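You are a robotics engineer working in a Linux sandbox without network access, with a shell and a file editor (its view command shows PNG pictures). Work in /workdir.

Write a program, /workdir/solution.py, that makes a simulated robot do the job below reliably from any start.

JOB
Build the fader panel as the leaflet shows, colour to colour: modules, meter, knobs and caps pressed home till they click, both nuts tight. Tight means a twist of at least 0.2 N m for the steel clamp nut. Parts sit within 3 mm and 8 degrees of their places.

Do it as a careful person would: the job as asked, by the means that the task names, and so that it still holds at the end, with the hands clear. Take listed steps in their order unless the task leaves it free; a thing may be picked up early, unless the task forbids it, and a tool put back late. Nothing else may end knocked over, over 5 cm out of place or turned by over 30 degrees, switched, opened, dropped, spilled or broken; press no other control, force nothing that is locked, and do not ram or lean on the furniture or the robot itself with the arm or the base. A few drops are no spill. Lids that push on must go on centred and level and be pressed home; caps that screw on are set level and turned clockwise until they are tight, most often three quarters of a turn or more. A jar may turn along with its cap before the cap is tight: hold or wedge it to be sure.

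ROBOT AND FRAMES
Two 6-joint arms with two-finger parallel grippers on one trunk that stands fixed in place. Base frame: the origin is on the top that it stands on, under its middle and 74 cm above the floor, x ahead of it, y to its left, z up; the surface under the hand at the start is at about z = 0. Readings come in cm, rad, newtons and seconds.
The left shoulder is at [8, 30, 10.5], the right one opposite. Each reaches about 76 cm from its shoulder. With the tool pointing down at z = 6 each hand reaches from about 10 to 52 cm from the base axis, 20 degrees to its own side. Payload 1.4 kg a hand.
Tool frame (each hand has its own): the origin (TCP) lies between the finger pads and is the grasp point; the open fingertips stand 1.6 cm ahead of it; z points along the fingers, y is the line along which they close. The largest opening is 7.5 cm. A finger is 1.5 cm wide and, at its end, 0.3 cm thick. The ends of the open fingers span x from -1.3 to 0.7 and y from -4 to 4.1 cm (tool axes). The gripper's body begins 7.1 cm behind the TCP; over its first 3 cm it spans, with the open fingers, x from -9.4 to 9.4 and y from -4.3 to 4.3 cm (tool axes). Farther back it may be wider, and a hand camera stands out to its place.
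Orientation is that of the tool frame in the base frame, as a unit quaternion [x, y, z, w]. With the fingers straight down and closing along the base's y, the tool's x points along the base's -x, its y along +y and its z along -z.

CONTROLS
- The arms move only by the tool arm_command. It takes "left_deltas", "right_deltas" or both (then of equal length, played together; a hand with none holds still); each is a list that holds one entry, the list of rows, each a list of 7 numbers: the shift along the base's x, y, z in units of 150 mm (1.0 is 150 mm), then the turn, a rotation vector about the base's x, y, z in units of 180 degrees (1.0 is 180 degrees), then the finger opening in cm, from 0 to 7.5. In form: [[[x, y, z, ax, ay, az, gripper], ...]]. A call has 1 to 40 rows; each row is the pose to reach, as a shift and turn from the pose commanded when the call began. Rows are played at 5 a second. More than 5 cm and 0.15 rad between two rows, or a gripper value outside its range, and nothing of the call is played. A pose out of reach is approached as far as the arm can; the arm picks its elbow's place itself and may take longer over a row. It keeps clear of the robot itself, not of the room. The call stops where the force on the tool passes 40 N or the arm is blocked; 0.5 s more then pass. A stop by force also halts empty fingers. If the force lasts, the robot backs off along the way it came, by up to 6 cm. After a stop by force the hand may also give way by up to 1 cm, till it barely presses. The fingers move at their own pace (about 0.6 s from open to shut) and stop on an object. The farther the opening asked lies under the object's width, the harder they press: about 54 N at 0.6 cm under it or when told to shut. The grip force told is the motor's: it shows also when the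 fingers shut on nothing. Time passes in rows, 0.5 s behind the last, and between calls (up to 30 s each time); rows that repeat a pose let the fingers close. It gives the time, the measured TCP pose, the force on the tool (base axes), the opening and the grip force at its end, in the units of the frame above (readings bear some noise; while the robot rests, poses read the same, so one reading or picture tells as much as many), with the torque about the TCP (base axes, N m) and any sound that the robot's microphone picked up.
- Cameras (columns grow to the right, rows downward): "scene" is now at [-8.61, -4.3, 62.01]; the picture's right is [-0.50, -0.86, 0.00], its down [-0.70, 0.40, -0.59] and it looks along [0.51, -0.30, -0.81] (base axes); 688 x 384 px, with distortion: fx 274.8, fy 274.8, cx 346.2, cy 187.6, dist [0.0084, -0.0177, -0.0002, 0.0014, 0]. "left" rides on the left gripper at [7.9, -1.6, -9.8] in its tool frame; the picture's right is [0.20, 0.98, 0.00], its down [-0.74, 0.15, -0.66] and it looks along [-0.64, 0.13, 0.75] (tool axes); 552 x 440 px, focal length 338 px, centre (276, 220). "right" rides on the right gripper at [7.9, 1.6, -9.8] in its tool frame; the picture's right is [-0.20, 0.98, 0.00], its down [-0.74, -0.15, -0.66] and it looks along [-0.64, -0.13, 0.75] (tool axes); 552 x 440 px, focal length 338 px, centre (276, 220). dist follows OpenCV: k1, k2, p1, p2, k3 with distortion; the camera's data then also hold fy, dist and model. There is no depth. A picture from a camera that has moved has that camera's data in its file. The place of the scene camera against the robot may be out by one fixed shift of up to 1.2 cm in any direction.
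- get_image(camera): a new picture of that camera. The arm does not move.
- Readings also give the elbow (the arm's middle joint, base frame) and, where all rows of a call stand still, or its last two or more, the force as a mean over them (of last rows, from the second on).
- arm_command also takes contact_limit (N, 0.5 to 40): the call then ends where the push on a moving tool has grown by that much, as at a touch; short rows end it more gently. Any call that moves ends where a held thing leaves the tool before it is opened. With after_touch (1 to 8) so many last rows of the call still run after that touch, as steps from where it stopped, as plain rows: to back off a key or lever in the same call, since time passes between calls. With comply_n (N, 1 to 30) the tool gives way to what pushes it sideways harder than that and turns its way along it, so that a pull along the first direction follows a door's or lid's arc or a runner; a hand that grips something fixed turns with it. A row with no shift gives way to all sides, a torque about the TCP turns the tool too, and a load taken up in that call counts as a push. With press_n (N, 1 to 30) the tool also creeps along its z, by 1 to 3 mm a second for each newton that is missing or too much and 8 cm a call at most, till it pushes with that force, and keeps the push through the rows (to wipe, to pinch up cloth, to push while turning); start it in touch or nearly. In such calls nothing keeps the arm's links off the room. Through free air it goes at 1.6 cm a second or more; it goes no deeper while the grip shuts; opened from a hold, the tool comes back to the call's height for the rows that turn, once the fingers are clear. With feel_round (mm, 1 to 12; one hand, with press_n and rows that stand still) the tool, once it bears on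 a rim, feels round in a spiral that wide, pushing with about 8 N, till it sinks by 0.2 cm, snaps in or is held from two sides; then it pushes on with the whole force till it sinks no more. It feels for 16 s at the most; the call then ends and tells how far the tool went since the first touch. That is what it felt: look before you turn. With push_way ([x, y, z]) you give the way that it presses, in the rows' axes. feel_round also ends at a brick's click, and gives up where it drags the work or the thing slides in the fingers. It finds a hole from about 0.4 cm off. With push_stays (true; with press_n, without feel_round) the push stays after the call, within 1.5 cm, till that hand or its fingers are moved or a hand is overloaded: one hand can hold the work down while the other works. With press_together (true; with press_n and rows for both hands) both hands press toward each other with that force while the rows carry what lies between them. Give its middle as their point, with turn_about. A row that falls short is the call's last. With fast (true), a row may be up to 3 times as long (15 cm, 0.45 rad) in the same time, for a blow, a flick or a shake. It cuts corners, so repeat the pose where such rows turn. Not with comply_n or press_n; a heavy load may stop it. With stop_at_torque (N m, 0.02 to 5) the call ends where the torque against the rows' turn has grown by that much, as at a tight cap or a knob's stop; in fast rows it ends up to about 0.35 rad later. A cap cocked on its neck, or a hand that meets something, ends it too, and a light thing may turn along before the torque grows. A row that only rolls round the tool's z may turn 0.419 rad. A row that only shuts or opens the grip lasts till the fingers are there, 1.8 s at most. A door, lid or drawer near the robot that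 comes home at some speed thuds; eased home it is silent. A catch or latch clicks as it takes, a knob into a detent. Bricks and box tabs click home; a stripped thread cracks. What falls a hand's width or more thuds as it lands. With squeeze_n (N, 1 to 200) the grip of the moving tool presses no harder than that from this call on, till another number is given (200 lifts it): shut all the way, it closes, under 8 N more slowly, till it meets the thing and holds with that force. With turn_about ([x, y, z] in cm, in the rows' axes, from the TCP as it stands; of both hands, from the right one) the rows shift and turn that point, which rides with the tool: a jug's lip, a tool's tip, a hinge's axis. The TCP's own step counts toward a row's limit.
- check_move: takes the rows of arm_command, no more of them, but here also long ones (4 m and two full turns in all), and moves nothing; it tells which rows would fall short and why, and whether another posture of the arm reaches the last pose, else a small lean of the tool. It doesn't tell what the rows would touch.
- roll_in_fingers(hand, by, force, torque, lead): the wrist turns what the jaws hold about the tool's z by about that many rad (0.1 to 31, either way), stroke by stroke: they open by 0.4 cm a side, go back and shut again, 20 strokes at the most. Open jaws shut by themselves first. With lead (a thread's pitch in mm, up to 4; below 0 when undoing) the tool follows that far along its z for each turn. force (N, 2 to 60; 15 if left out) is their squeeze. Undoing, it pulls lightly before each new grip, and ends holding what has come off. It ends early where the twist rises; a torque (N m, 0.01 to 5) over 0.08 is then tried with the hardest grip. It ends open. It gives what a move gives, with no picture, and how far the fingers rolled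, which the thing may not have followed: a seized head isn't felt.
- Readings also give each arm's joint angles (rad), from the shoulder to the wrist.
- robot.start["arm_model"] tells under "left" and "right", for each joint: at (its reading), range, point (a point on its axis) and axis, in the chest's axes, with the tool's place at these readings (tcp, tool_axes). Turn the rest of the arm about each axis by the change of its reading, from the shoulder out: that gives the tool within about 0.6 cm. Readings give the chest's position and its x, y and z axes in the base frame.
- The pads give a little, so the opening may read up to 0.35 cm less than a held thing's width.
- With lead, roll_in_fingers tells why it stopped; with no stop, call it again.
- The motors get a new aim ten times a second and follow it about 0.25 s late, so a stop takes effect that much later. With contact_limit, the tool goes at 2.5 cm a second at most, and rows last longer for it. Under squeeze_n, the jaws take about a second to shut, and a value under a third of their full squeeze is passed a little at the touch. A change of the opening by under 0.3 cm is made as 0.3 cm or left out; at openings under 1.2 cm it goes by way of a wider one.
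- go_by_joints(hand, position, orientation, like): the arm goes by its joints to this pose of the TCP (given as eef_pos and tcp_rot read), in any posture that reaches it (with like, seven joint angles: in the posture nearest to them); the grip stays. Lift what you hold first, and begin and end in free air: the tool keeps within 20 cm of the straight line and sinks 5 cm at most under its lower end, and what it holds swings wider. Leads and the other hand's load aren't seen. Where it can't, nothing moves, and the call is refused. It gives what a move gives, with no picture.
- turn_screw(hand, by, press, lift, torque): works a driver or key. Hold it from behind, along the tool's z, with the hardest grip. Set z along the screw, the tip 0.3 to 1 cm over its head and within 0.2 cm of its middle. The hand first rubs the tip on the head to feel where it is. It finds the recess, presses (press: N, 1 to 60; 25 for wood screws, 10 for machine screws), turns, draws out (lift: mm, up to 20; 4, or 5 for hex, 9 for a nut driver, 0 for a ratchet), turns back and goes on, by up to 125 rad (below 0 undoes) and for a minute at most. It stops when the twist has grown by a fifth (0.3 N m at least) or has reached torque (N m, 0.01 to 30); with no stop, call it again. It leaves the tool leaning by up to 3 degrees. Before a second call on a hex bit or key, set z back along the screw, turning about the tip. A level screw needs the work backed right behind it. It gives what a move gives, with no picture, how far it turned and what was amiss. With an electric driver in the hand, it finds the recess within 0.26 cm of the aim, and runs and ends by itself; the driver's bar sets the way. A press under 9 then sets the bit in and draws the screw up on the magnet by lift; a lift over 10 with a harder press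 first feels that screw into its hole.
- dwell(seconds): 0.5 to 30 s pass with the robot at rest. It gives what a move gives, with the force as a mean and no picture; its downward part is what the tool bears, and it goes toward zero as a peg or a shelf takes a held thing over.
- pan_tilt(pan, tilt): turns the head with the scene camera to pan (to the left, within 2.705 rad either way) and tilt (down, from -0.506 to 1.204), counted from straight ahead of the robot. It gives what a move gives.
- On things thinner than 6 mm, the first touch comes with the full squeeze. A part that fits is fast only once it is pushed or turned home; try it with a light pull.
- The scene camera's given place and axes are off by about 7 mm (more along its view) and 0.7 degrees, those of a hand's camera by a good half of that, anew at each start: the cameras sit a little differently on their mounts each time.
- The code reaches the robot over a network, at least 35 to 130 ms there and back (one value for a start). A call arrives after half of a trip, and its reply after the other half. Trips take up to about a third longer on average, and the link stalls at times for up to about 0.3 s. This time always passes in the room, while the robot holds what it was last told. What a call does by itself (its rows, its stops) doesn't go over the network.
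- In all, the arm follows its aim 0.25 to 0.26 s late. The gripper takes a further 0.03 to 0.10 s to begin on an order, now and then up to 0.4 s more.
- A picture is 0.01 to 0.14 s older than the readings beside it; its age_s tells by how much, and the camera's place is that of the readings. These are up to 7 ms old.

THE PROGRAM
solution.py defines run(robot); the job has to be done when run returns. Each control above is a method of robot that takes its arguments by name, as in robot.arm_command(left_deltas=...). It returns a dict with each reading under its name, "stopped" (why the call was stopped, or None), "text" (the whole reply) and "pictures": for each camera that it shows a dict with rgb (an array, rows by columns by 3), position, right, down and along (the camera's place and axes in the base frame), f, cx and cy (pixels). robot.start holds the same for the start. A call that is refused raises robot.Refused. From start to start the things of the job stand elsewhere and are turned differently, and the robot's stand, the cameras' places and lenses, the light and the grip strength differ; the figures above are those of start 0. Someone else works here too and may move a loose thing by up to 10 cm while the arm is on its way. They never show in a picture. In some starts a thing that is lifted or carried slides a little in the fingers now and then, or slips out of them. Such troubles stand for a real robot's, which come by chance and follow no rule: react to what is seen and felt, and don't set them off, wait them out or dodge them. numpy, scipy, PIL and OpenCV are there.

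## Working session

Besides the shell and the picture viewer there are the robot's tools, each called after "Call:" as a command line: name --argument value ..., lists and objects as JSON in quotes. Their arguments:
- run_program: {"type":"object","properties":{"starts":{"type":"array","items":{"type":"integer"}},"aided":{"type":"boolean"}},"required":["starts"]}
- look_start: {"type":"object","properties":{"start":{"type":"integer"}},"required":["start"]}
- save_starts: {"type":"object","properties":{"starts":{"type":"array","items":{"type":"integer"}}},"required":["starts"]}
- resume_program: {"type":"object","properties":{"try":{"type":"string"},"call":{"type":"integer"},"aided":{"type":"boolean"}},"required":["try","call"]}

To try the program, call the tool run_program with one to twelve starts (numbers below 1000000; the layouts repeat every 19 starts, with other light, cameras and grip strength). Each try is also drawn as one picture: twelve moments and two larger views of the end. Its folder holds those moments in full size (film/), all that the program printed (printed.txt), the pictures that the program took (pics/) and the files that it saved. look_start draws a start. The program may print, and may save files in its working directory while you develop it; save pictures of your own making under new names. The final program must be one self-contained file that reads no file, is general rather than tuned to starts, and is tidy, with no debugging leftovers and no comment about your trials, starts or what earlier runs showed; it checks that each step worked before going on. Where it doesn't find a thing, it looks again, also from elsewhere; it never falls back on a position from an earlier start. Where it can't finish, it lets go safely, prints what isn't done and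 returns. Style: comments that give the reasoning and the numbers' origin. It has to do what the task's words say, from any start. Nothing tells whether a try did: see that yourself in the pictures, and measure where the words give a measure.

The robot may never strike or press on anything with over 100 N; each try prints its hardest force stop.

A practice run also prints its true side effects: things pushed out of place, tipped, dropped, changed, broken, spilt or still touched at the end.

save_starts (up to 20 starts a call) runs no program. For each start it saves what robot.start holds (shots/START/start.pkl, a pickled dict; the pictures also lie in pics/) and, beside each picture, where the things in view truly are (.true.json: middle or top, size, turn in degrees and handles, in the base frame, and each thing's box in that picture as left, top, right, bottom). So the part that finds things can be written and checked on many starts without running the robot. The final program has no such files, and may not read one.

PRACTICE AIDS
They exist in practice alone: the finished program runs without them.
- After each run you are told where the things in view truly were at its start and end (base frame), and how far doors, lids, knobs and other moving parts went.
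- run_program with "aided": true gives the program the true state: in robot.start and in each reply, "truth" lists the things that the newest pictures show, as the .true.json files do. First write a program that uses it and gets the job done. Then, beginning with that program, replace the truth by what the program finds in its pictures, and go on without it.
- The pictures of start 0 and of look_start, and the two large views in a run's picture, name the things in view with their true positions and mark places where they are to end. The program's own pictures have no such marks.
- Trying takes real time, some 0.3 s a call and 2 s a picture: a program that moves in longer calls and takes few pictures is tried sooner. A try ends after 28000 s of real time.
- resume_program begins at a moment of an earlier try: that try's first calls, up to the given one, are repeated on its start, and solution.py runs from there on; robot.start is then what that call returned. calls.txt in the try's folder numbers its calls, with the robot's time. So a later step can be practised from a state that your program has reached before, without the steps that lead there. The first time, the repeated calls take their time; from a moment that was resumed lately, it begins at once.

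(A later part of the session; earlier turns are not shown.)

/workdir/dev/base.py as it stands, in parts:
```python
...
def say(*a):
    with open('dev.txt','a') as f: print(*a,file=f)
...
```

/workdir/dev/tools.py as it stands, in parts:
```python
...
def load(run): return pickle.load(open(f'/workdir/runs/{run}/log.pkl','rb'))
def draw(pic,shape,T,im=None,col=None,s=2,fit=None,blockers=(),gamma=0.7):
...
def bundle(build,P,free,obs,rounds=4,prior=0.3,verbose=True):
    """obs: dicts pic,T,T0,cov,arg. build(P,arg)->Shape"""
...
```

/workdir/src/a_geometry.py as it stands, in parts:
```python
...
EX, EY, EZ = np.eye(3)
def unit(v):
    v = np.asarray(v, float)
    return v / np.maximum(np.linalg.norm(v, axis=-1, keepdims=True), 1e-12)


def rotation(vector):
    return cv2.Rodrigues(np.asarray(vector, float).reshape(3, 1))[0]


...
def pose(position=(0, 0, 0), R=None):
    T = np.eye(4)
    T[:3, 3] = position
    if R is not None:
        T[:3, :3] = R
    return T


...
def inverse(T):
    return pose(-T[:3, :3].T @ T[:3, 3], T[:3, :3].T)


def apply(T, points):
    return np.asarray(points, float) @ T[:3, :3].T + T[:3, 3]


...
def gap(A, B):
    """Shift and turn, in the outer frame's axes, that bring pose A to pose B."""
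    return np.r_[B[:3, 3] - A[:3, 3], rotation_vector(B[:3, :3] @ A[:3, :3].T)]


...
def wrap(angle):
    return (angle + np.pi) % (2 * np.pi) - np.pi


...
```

View /workdir/view/a.png

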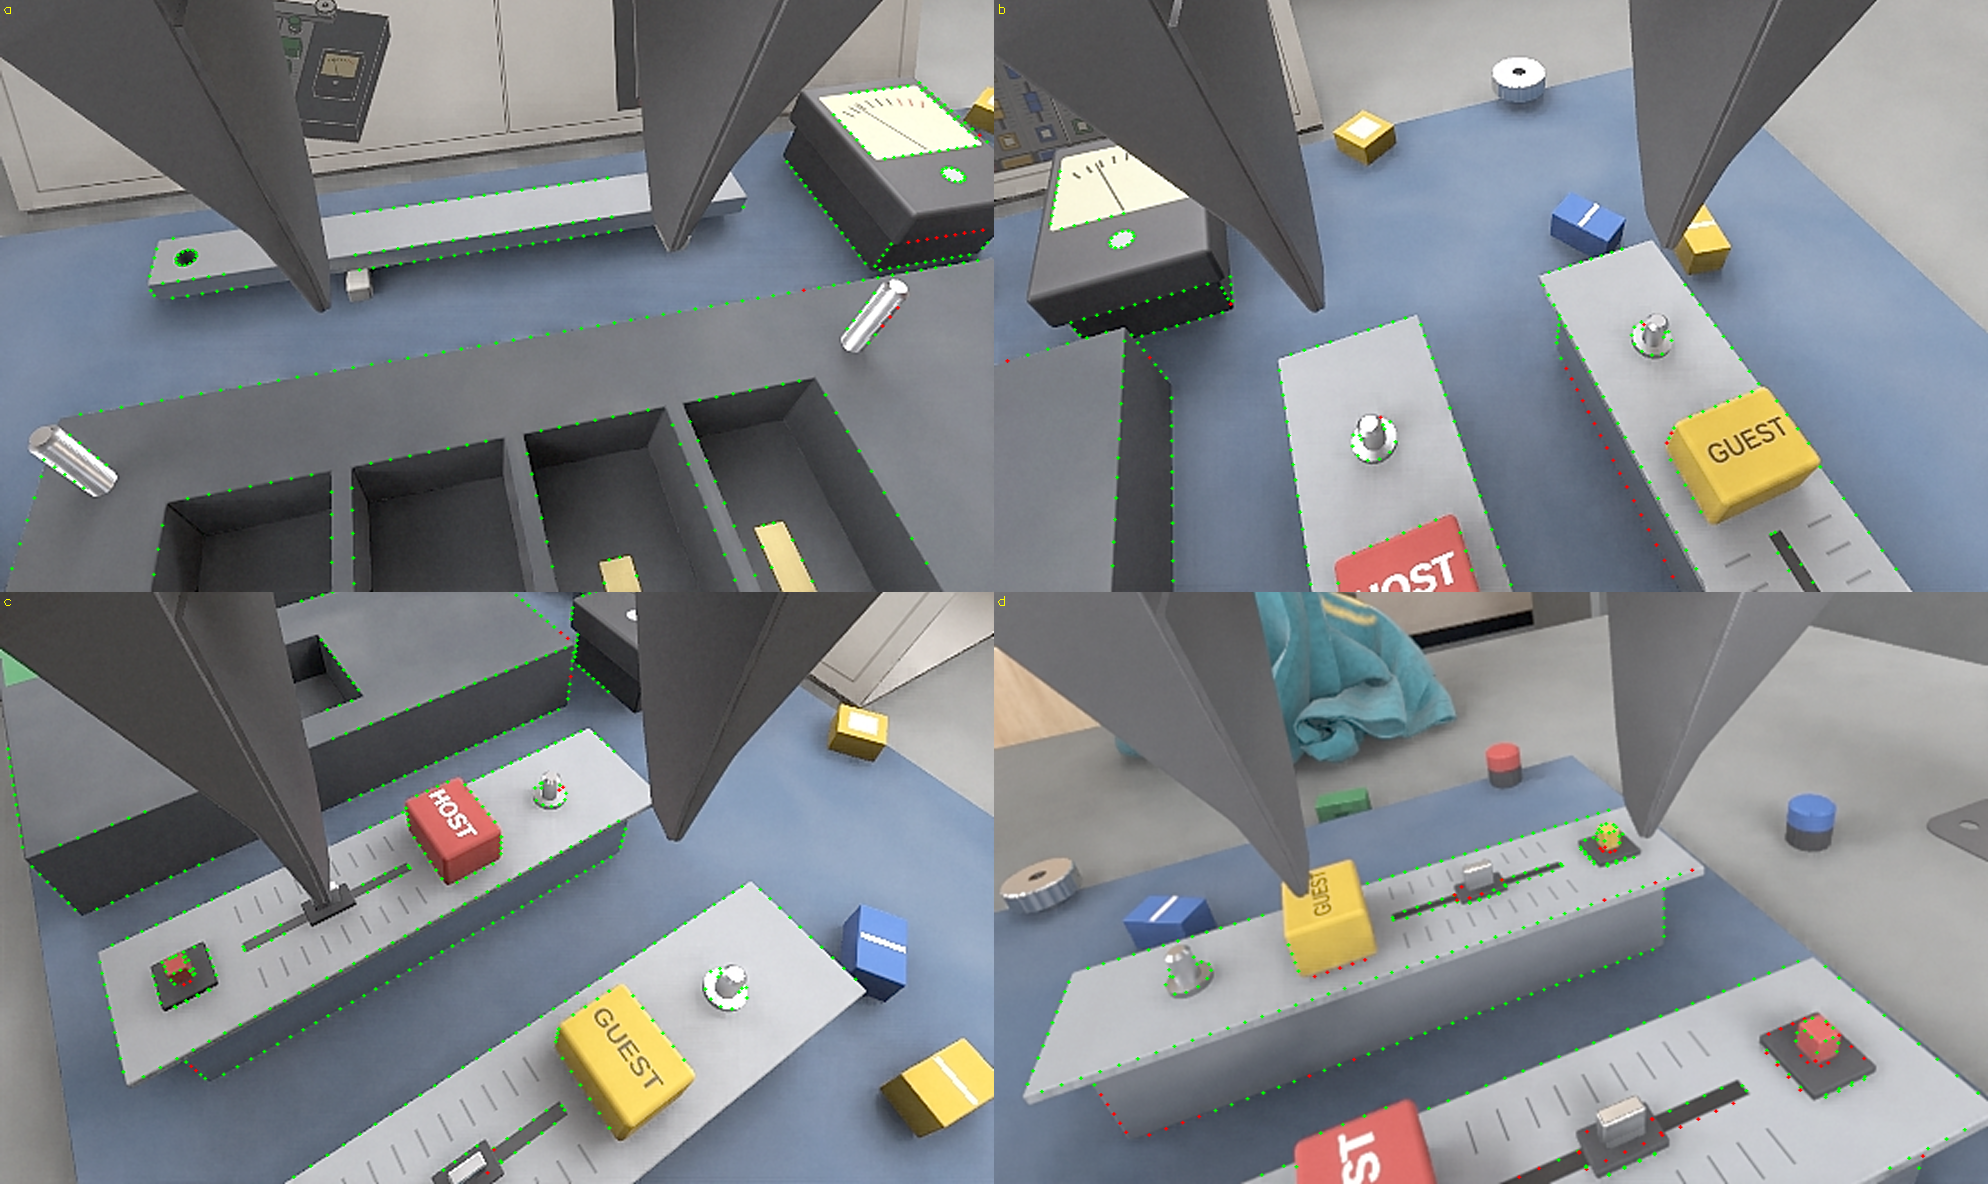

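```bash
cd /workdir
cat > dev/kin2.py <<'E'
import sys; sys.path[:0]=['/workdir/src']
from a_geometry import *
class Chain:
    """The arm's joints, from robot.start["arm_model"]."""
    MOVING = [0, 1, 3, 4, 5, 6]  # the third of the seven readings is a dummy

    def __init__(self, start, hand):
        model = start["arm_model"][hand]
        chest = pose(start["chest position"], np.array(start["chest axes"]).T)
        self.at, self.range = (np.array(model[k])[self.MOVING] for k in ("at", "range"))
        self.points = apply(chest, np.array(model["point"])[self.MOVING])
        self.axes = unit(np.array(model["axis"])[self.MOVING] @ chest[:3, :3].T)
        axes = Rotation.from_matrix(np.array(model["tool_axes"]).T).as_matrix()
        self.tool = chest @ pose(model["tcp"], axes)
        # With these readings the upper arm stands upright and the rest points along +x.
        self.square = np.array([0, 0, np.pi / 2, 0, np.pi / 2, 0])
        tool, axes, points = self.frames(self.square)
        self.sign = np.sign([axes[0, 2], axes[1, 1], axes[2, 1], axes[3, 1], axes[4, 2], axes[5, 0]])
        self.foot = points[0]
        wrist = np.array([points[4, 0], points[0, 1], points[5, 2]])
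        self.wrist_in_tool = apply(inverse(tool), wrist)
        self.tool_axes = tool[:3, :3]
        # The arm's plane as complex numbers: outward + 1j * upward.
        plane = [complex(p[0] - self.foot[0], p[2]) for p in (*points[1:4], wrist)]
        self.shoulder, self.links = plane[0], np.diff(plane)

    def frames(self, q):
        """The tool's pose, and each joint's axis and a point on it."""
        R, t = np.eye(3), np.zeros(3)
        axes, points = np.empty((6, 3)), np.empty((6, 3))
        for j, angle in enumerate(np.asarray(q) - self.at):
            axes[j], points[j] = R @ self.axes[j], R @ self.points[j] + t
            R = R @ rotation(self.axes[j] * angle)
            t = points[j] - R @ self.points[j]
        return pose(t, R) @ self.tool, axes, points

    def forward(self, q):
        return self.frames(q)[0]

    def jacobian(self, q):
        T, axes, points = self.frames(q)
        return np.r_[np.cross(axes, T[:3, 3] - points).T, axes.T]

    def solve(self, T):
        """Joint angles (elbow up) for a tool pose, or None if the arm is too short."""
        w = apply(T, self.wrist_in_tool) - self.foot
        heading = np.arctan2(w[1], w[0])
        R = rotation(-heading * EZ) @ T[:3, :3] @ self.tool_axes.T
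        pitch = np.arctan2(-R[2, 0], R[0, 0])
        swing = np.arcsin(np.clip(R[1, 0], -1, 1))
        roll = np.arctan2(-R[1, 2], R[1, 1])
        upper, fore, hand = self.links
        span = complex(np.hypot(w[0], w[1]), w[2] + self.foot[2]) - self.shoulder - hand * np.exp(-1j * pitch)
        bend = (abs(span) ** 2 - abs(upper) ** 2 - abs(fore) ** 2) / (2 * abs(upper) * abs(fore))
        if abs(bend) >= 1:
            return None
        elbow = np.arccos(bend) + np.angle(fore / upper)
        lift = np.angle((upper + fore * np.exp(-1j * elbow)) / span)
        return self.square + self.sign * [heading, lift, elbow, wrap(pitch - lift - elbow), swing, roll]
if __name__=='__main__':
    import pickle
    st=pickle.load(open('/workdir/shots/0/start.pkl','rb')); np.set_printoptions(precision=4,suppress=True)
    for h in ('left','right'):
        K=Chain(st,h); print(K.sign,K.links,K.shoulder,K.wrist_in_tool)
        for q in ([.3,.5,1.2,1.1,1.8,-1],[-.9,.1,2,.5,1.1,1.9]): print(K.solve(K.forward(q))-q)
        t=time.time(); [K.solve(K.tool) for _ in range(1000)]; print(time.time()-t)
E
python3 dev/kin2.py
cat > solution.py <<'E'
import sys; sys.path[:0]=['/workdir/dev','/workdir/src']
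from kin2 import *
from base import say
import pickle
def run(robot):
    h='right'; K=Chain(robot.start,h); log=[]
    c=np.array(robot.start['truth'][0]['centre'])-[16.5,0,2.3]
    T=pose(c+[0,-3,9],np.diag([-1.,1,-1]))
    r=robot.go_by_joints(hand=h,position=[float(v) for v in T[:3,3]],orientation=[0,1,0,0]); say(r['text'])
    S=dict(q=K.solve(T))
    def go(q,n=1,hold=0,tag='',pic=False,**kw):
        T0=K.forward(S['q']); rows=[]
        for k in list(range(1,n+1))+[n]*hold:
            d=gap(T0,K.forward(S['q']+(q-S['q'])*k/n)); rows.append([float(v) for v in [*d[:3]/15,*d[3:]/np.pi,7.5]])
        r=robot.arm_command(right_deltas=[rows],**kw); S['q']=q
        log.append(dict(tag=tag,cmd=q,read={k:v for k,v in r.items() if k not in('pictures','truth')},pic=robot.get_image(camera=h)['pictures'][h] if pic else None))
    q0=S['q'].copy()
    go(q0,tag='start',pic=True)
    # all joints together, staircase forwards and back
    for d in [.004]*7+[-.004]*14+[.004]*10+[.001]*6+[-.02]+[-.001]*8:
        go(S['q']+d,tag='stair',pic=True)
    for k in range(4):
        log.append(dict(tag='dwell',cmd=S['q'],read={k:v for k,v in robot.dwell(seconds=3).items() if k not in('pictures','truth')},pic=None))
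    for n in (1,2,4,8):
        for s in (1,-1): go(q0+s*.04,n=n,tag=f'ramp{n}',pic=True); go(S['q'],tag='again')
    pickle.dump(dict(log=log,start=robot.start),open('log.pkl','wb'))
E
```

```text
[-1.  1.  1.  1.  1. -1.] [-0.0049+26.4028j 24.5009 +6.002j   7.4063 +0.0025j] (2.0000998377586807+10.5j) [ -4.4009   0.0028 -16.6264]
[ 0.      0.0001 -0.0002 -0.     -0.0001 -0.0001]
[ 0.0001 -0.     -0.      0.0004 -0.     -0.0001]
0.031035184860229492
[ 1.  1.  1.  1. -1.  1.] [-0.0002+26.3999j 24.496  +6.0039j  7.3992 -0.0006j] (2.002623217786434+10.5j) [ -4.4054   0.0025 -16.6313]
[ 0.      0.0001 -0.0002  0.0001 -0.0001  0.0001]
[ 0.0001 -0.0001  0.      0.0001  0.0001  0.0001]
0.03150129318237305
```

Call:
run_program --starts '[0,5]' --aided true

```text
start 0: the program crashed; ended at 56 s after 100 calls; force stops 0; side effects: none; picture: runs/007_start0/film.png
truly, at the start (base frame, cm): module clamp bar middle [46.5, -13.5, 2.3], turned -90.0 degrees; red channel module middle [29.5, -36.5, 3.1], turned -90.0 degrees; red gain knob middle [16.8, -53.8, 0.8], turned 94.0 degrees; red fader cap middle [11.9, 7.9, 0.7], turned -85.0 degrees; red square keycap middle [41.9, 7.6, 1.6], turned -147.0 degrees; yellow channel module middle [29.5, -44.5, 3.1], turned -90.0 degrees; yellow gain knob middle [44.8, 24.9, 0.9], turned 49.0 degrees; yellow fader cap middle [44.4, -56.1, 1.7], turned 49.0 degrees; yellow square keycap middle [49.9, -54.8, 1.6], turned -16.0 degrees; blue channel module middle [29.5, 11.5, 3.1], turned -90.0 degrees; blue fader cap middle [46.7, -39.7, 1.7], turned 44.0 degrees; blue square keycap middle [45.6, 19.5, 1.6], turned 130.0 degrees; green channel module middle [29.5, 3.5, 3.1], turned -90.0 degrees; green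 gain knob middle [47.0, 12.1, 1.9], turned -18.0 degrees; green fader cap middle [40.3, -52.6, 1.7], turned 116.0 degrees; green square keycap middle [22.9, 20.4, 1.6], turned -57.0 degrees
truly, at the end (base frame, cm): module clamp bar middle [46.5, -13.5, 2.3], turned -90.0 degrees; red channel module middle [29.5, -36.5, 3.1], turned -90.0 degrees; red gain knob middle [16.8, -53.8, 0.8], turned 94.0 degrees; red fader cap middle [11.9, 7.9, 0.7], turned -85.0 degrees; red square keycap middle [41.9, 7.6, 1.6], turned -147.0 degrees; yellow gain knob middle [44.8, 24.9, 0.9], turned 49.0 degrees; blue channel module middle [29.5, 11.5, 3.1], turned -90.0 degrees; blue fader cap middle [46.7, -39.7, 1.7], turned 44.0 degrees; blue square keycap middle [45.6, 19.5, 1.6], turned 130.0 degrees; green channel module middle [29.5, 3.5, 3.1], turned -90.0 degrees; green gain knob middle [47.0, 12.1, 1.9], turned -18.0 degrees; green square keycap middle [22.9, 20.4, 1.6], turned -57.0 degrees; steel clamp nut middle [49.2, 24.5, 0.9], turned -57.0 degrees; steel clamp nut middle [42.3, -38.4, 1.7], turned 104.0 degrees; fader panel frame middle [30.0, -16.5, 4.1], turned -90.0 degrees; blue parts board middle [34.5, -16.5, 0.9], turned -90.0 degrees
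Traceback (most recent call last):
  File "solution.py", line 25, in run
    for s in (1,-1): go(q0+s*.04,n=n,tag=f'ramp{n}',pic=True); go(S['q'],tag='again')
                     ~~^^^^^^^^^^^^^^^^^^^^^^^^^^^^^^^^^^^^^^
  File "solution.py", line 15, in go
    r=robot.arm_command(right_deltas=[rows],**kw); S['q']=q
Refused: row 1 steps farther than a row can; nothing moved

start 5: the program crashed; ended at 58 s after 100 calls; force stops 0; side effects: none; picture: runs/007_start5/film.png
truly, at the start (base frame, cm): module clamp bar middle [46.5, -3.5, 2.3], turned -90.0 degrees; red channel module middle [29.5, -26.5, 3.1], turned -90.0 degrees; red gain knob middle [14.9, -23.2, 0.9], turned 130.0 degrees; red fader cap middle [13.0, 10.6, 0.7], turned -169.0 degrees; red square keycap middle [43.5, 39.8, 0.6], turned -150.0 degrees; yellow channel module middle [34.4, -39.7, 3.1], turned -22.0 degrees; yellow gain knob middle [40.6, 15.5, 1.9], turned -87.0 degrees; yellow fader cap middle [42.9, -13.5, 1.7], turned -160.0 degrees; yellow square keycap middle [42.2, -47.7, 1.0], turned -111.0 degrees; blue channel module middle [29.5, 21.5, 3.1], turned -90.0 degrees; blue gain knob middle [14.4, -19.4, 0.9], turned -130.0 degrees; blue fader cap middle [46.9, -30.8, 1.7], turned 34.0 degrees; blue square keycap middle [40.6, 21.8, 1.6], turned -75.0 degrees; green channel module middle [29.5, 13.5, 3.1], turned -90.0 degrees; green gain knob middle [41.6, 35.2, 0.9], turned -103.0 degrees; green fader cap middle [52.4, -45.6, 0.7], turned -151.0 degrees
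truly, at the end (base frame, cm): module clamp bar middle [46.5, -3.5, 2.3], turned -90.0 degrees; red channel module middle [29.5, -26.5, 3.1], turned -90.0 degrees; red gain knob middle [14.9, -23.2, 0.9], turned 130.0 degrees; red fader cap middle [13.0, 10.6, 0.7], turned -169.0 degrees; red square keycap middle [43.5, 39.8, 0.6], turned -150.0 degrees; yellow channel module middle [34.4, -39.7, 3.1], turned -22.0 degrees; yellow gain knob middle [40.6, 15.5, 1.9], turned -87.0 degrees; yellow fader cap middle [42.9, -13.5, 1.7], turned -160.0 degrees; blue channel module middle [29.5, 21.5, 3.1], turned -90.0 degrees; blue gain knob middle [14.4, -19.4, 0.9], turned -130.0 degrees; blue fader cap middle [46.9, -30.8, 1.7], turned 34.0 degrees; blue square keycap middle [40.6, 21.8, 1.6], turned -75.0 degrees; green channel module middle [29.5, 13.5, 3.1], turned -90.0 degrees; green gain knob middle [41.6, 35.2, 0.9], turned -103.0 degrees; green square keycap middle [7.8, 8.4, 0.6], turned -162.0 degrees; needle meter middle [45.7, -20.5, 2.8], turned -90.0 degrees
Traceback (most recent call last):
  File "solution.py", line 25, in run
    for s in (1,-1): go(q0+s*.04,n=n,tag=f'ramp{n}',pic=True); go(S['q'],tag='again')
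                     ~~^^^^^^^^^^^^^^^^^^^^^^^^^^^^^^^^^^^^^^
  File "solution.py", line 15, in go
    r=robot.arm_command(right_deltas=[rows],**kw); S['q']=q
Refused: row 1 steps farther than a row can; nothing moved
```

```bash
cd /workdir; ls -la . src dev runs; cat solution.py
```

```text
.:
total 44
drwxr-xr-x  9 agent agent 4096 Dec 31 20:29 .
drwxr-xr-x 22 root  root  4096 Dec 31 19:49 ..
drwxr-xr-x  3 agent agent 4096 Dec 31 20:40 dev
drwxr-xr-x  2 agent agent 4096 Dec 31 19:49 pics
drwxr-xr-x 14 agent agent 4096 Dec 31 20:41 runs
drwxr-xr-x 21 agent agent 4096 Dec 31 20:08 shots
-rw-r--r--  1 agent agent 1462 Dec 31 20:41 solution.py
drwxr-xr-x  3 agent agent 4096 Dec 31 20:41 src
drwxr-xr-x  3 agent agent 4096 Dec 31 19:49 start0
drwxr-xr-x  2 agent agent 4096 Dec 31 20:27 view

dev:
total 1172
drwxr-xr-x 3 agent agent   4096 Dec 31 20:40 .
drwxr-xr-x 9 agent agent   4096 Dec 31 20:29 ..
drwxr-xr-x 2 agent agent   4096 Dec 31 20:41 __pycache__
-rw-r--r-- 1 agent agent 905800 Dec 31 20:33 armdata.pkl
-rw-r--r-- 1 agent agent   1553 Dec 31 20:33 armfit.py
-rw-r--r-- 1 agent agent   1555 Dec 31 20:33 armfit2.py
-rw-r--r-- 1 agent agent   5688 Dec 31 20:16 ba0.py
-rw-r--r-- 1 agent agent   2856 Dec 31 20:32 ba_c.py
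-rw-r--r-- 1 agent agent   1941 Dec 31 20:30 ba_f.py
-rw-r--r-- 1 agent agent   3816 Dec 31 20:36 ba_m.py
-rw-r--r-- 1 agent agent   2647 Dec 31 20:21 base.py
-rw-r--r-- 1 agent agent  95126 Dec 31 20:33 console.pkl
-rw-r--r-- 1 agent agent   1093 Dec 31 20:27 crops.py
-rw-r--r-- 1 agent agent   2047 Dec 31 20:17 kin.py
-rw-r--r-- 1 agent agent   3525 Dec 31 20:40 kin2.py
-rw-r--r-- 1 agent agent    812 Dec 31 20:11 mont.py
-rw-r--r-- 1 agent agent 114290 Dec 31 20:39 scene.pkl
-rw-r--r-- 1 agent agent    616 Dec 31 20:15 show.py
-rw-r--r-- 1 agent agent   3516 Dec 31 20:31 tools.py
-rw-r--r-- 1 agent agent   1472 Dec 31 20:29 tri.py
-rw-r--r-- 1 agent agent   2643 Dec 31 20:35 tri2.py

runs:
total 56
drwxr-xr-x 14 agent agent 4096 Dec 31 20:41 .
drwxr-xr-x  9 agent agent 4096 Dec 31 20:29 ..
drwxr-xr-x  3 agent agent 4096 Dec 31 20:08 002_start1
drwxr-xr-x  4 agent agent 4096 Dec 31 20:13 003_start0
drwxr-xr-x  4 agent agent 4096 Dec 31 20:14 004_start2
drwxr-xr-x  4 agent agent 4096 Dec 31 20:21 005_start0
drwxr-xr-x  4 agent agent 4096 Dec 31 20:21 005_start10
drwxr-xr-x  4 agent agent 4096 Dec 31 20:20 005_start11
drwxr-xr-x  4 agent agent 4096 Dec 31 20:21 005_start5
drwxr-xr-x  4 agent agent 4096 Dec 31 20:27 006_start13
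drwxr-xr-x  4 agent agent 4096 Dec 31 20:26 006_start17
drwxr-xr-x  4 agent agent 4096 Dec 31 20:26 006_start6
drwxr-xr-x  4 agent agent 4096 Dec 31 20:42 007_start0
drwxr-xr-x  4 agent agent 4096 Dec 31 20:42 007_start5

src:
total 36
drwxr-xr-x 3 agent agent  4096 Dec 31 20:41 .
drwxr-xr-x 9 agent agent  4096 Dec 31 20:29 ..
drwxr-xr-x 2 agent agent  4096 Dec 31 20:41 __pycache__
-rw-r--r-- 1 agent agent  2475 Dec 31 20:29 a_geometry.py
-rw-r--r-- 1 agent agent 17816 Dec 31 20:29 b_vision.py
import sys; sys.path[:0]=['/workdir/dev','/workdir/src']
from kin2 import *
from base import say
import pickle
def run(robot):
    h='right'; K=Chain(robot.start,h); log=[]
    c=np.array(robot.start['truth'][0]['centre'])-[16.5,0,2.3]
    T=pose(c+[0,-3,9],np.diag([-1.,1,-1]))
    r=robot.go_by_joints(hand=h,position=[float(v) for v in T[:3,3]],orientation=[0,1,0,0]); say(r['text'])
    S=dict(q=K.solve(T))
    def go(q,n=1,hold=0,tag='',pic=False,**kw):
        T0=K.forward(S['q']); rows=[]
        for k in list(range(1,n+1))+[n]*hold:
            d=gap(T0,K.forward(S['q']+(q-S['q'])*k/n)); rows.append([float(v) for v in [*d[:3]/15,*d[3:]/np.pi,7.5]])
        r=robot.arm_command(right_deltas=[rows],**kw); S['q']=q
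        log.append(dict(tag=tag,cmd=q,read={k:v for k,v in r.items() if k not in('pictures','truth')},pic=robot.get_image(camera=h)['pictures'][h] if pic else None))
    q0=S['q'].copy()
    go(q0,tag='start',pic=True)
    # all joints together, staircase forwards and back
    for d in [.004]*7+[-.004]*14+[.004]*10+[.001]*6+[-.02]+[-.001]*8:
        go(S['q']+d,tag='stair',pic=True)
    for k in range(4):
        log.append(dict(tag='dwell',cmd=S['q'],read={k:v for k,v in robot.dwell(seconds=3).items() if k not in('pictures','truth')},pic=None))
    for n in (1,2,4,8):
        for s in (1,-1): go(q0+s*.04,n=n,tag=f'ramp{n}',pic=True); go(S['q'],tag='again')
    pickle.dump(dict(log=log,start=robot.start),open('log.pkl','wb'))
```

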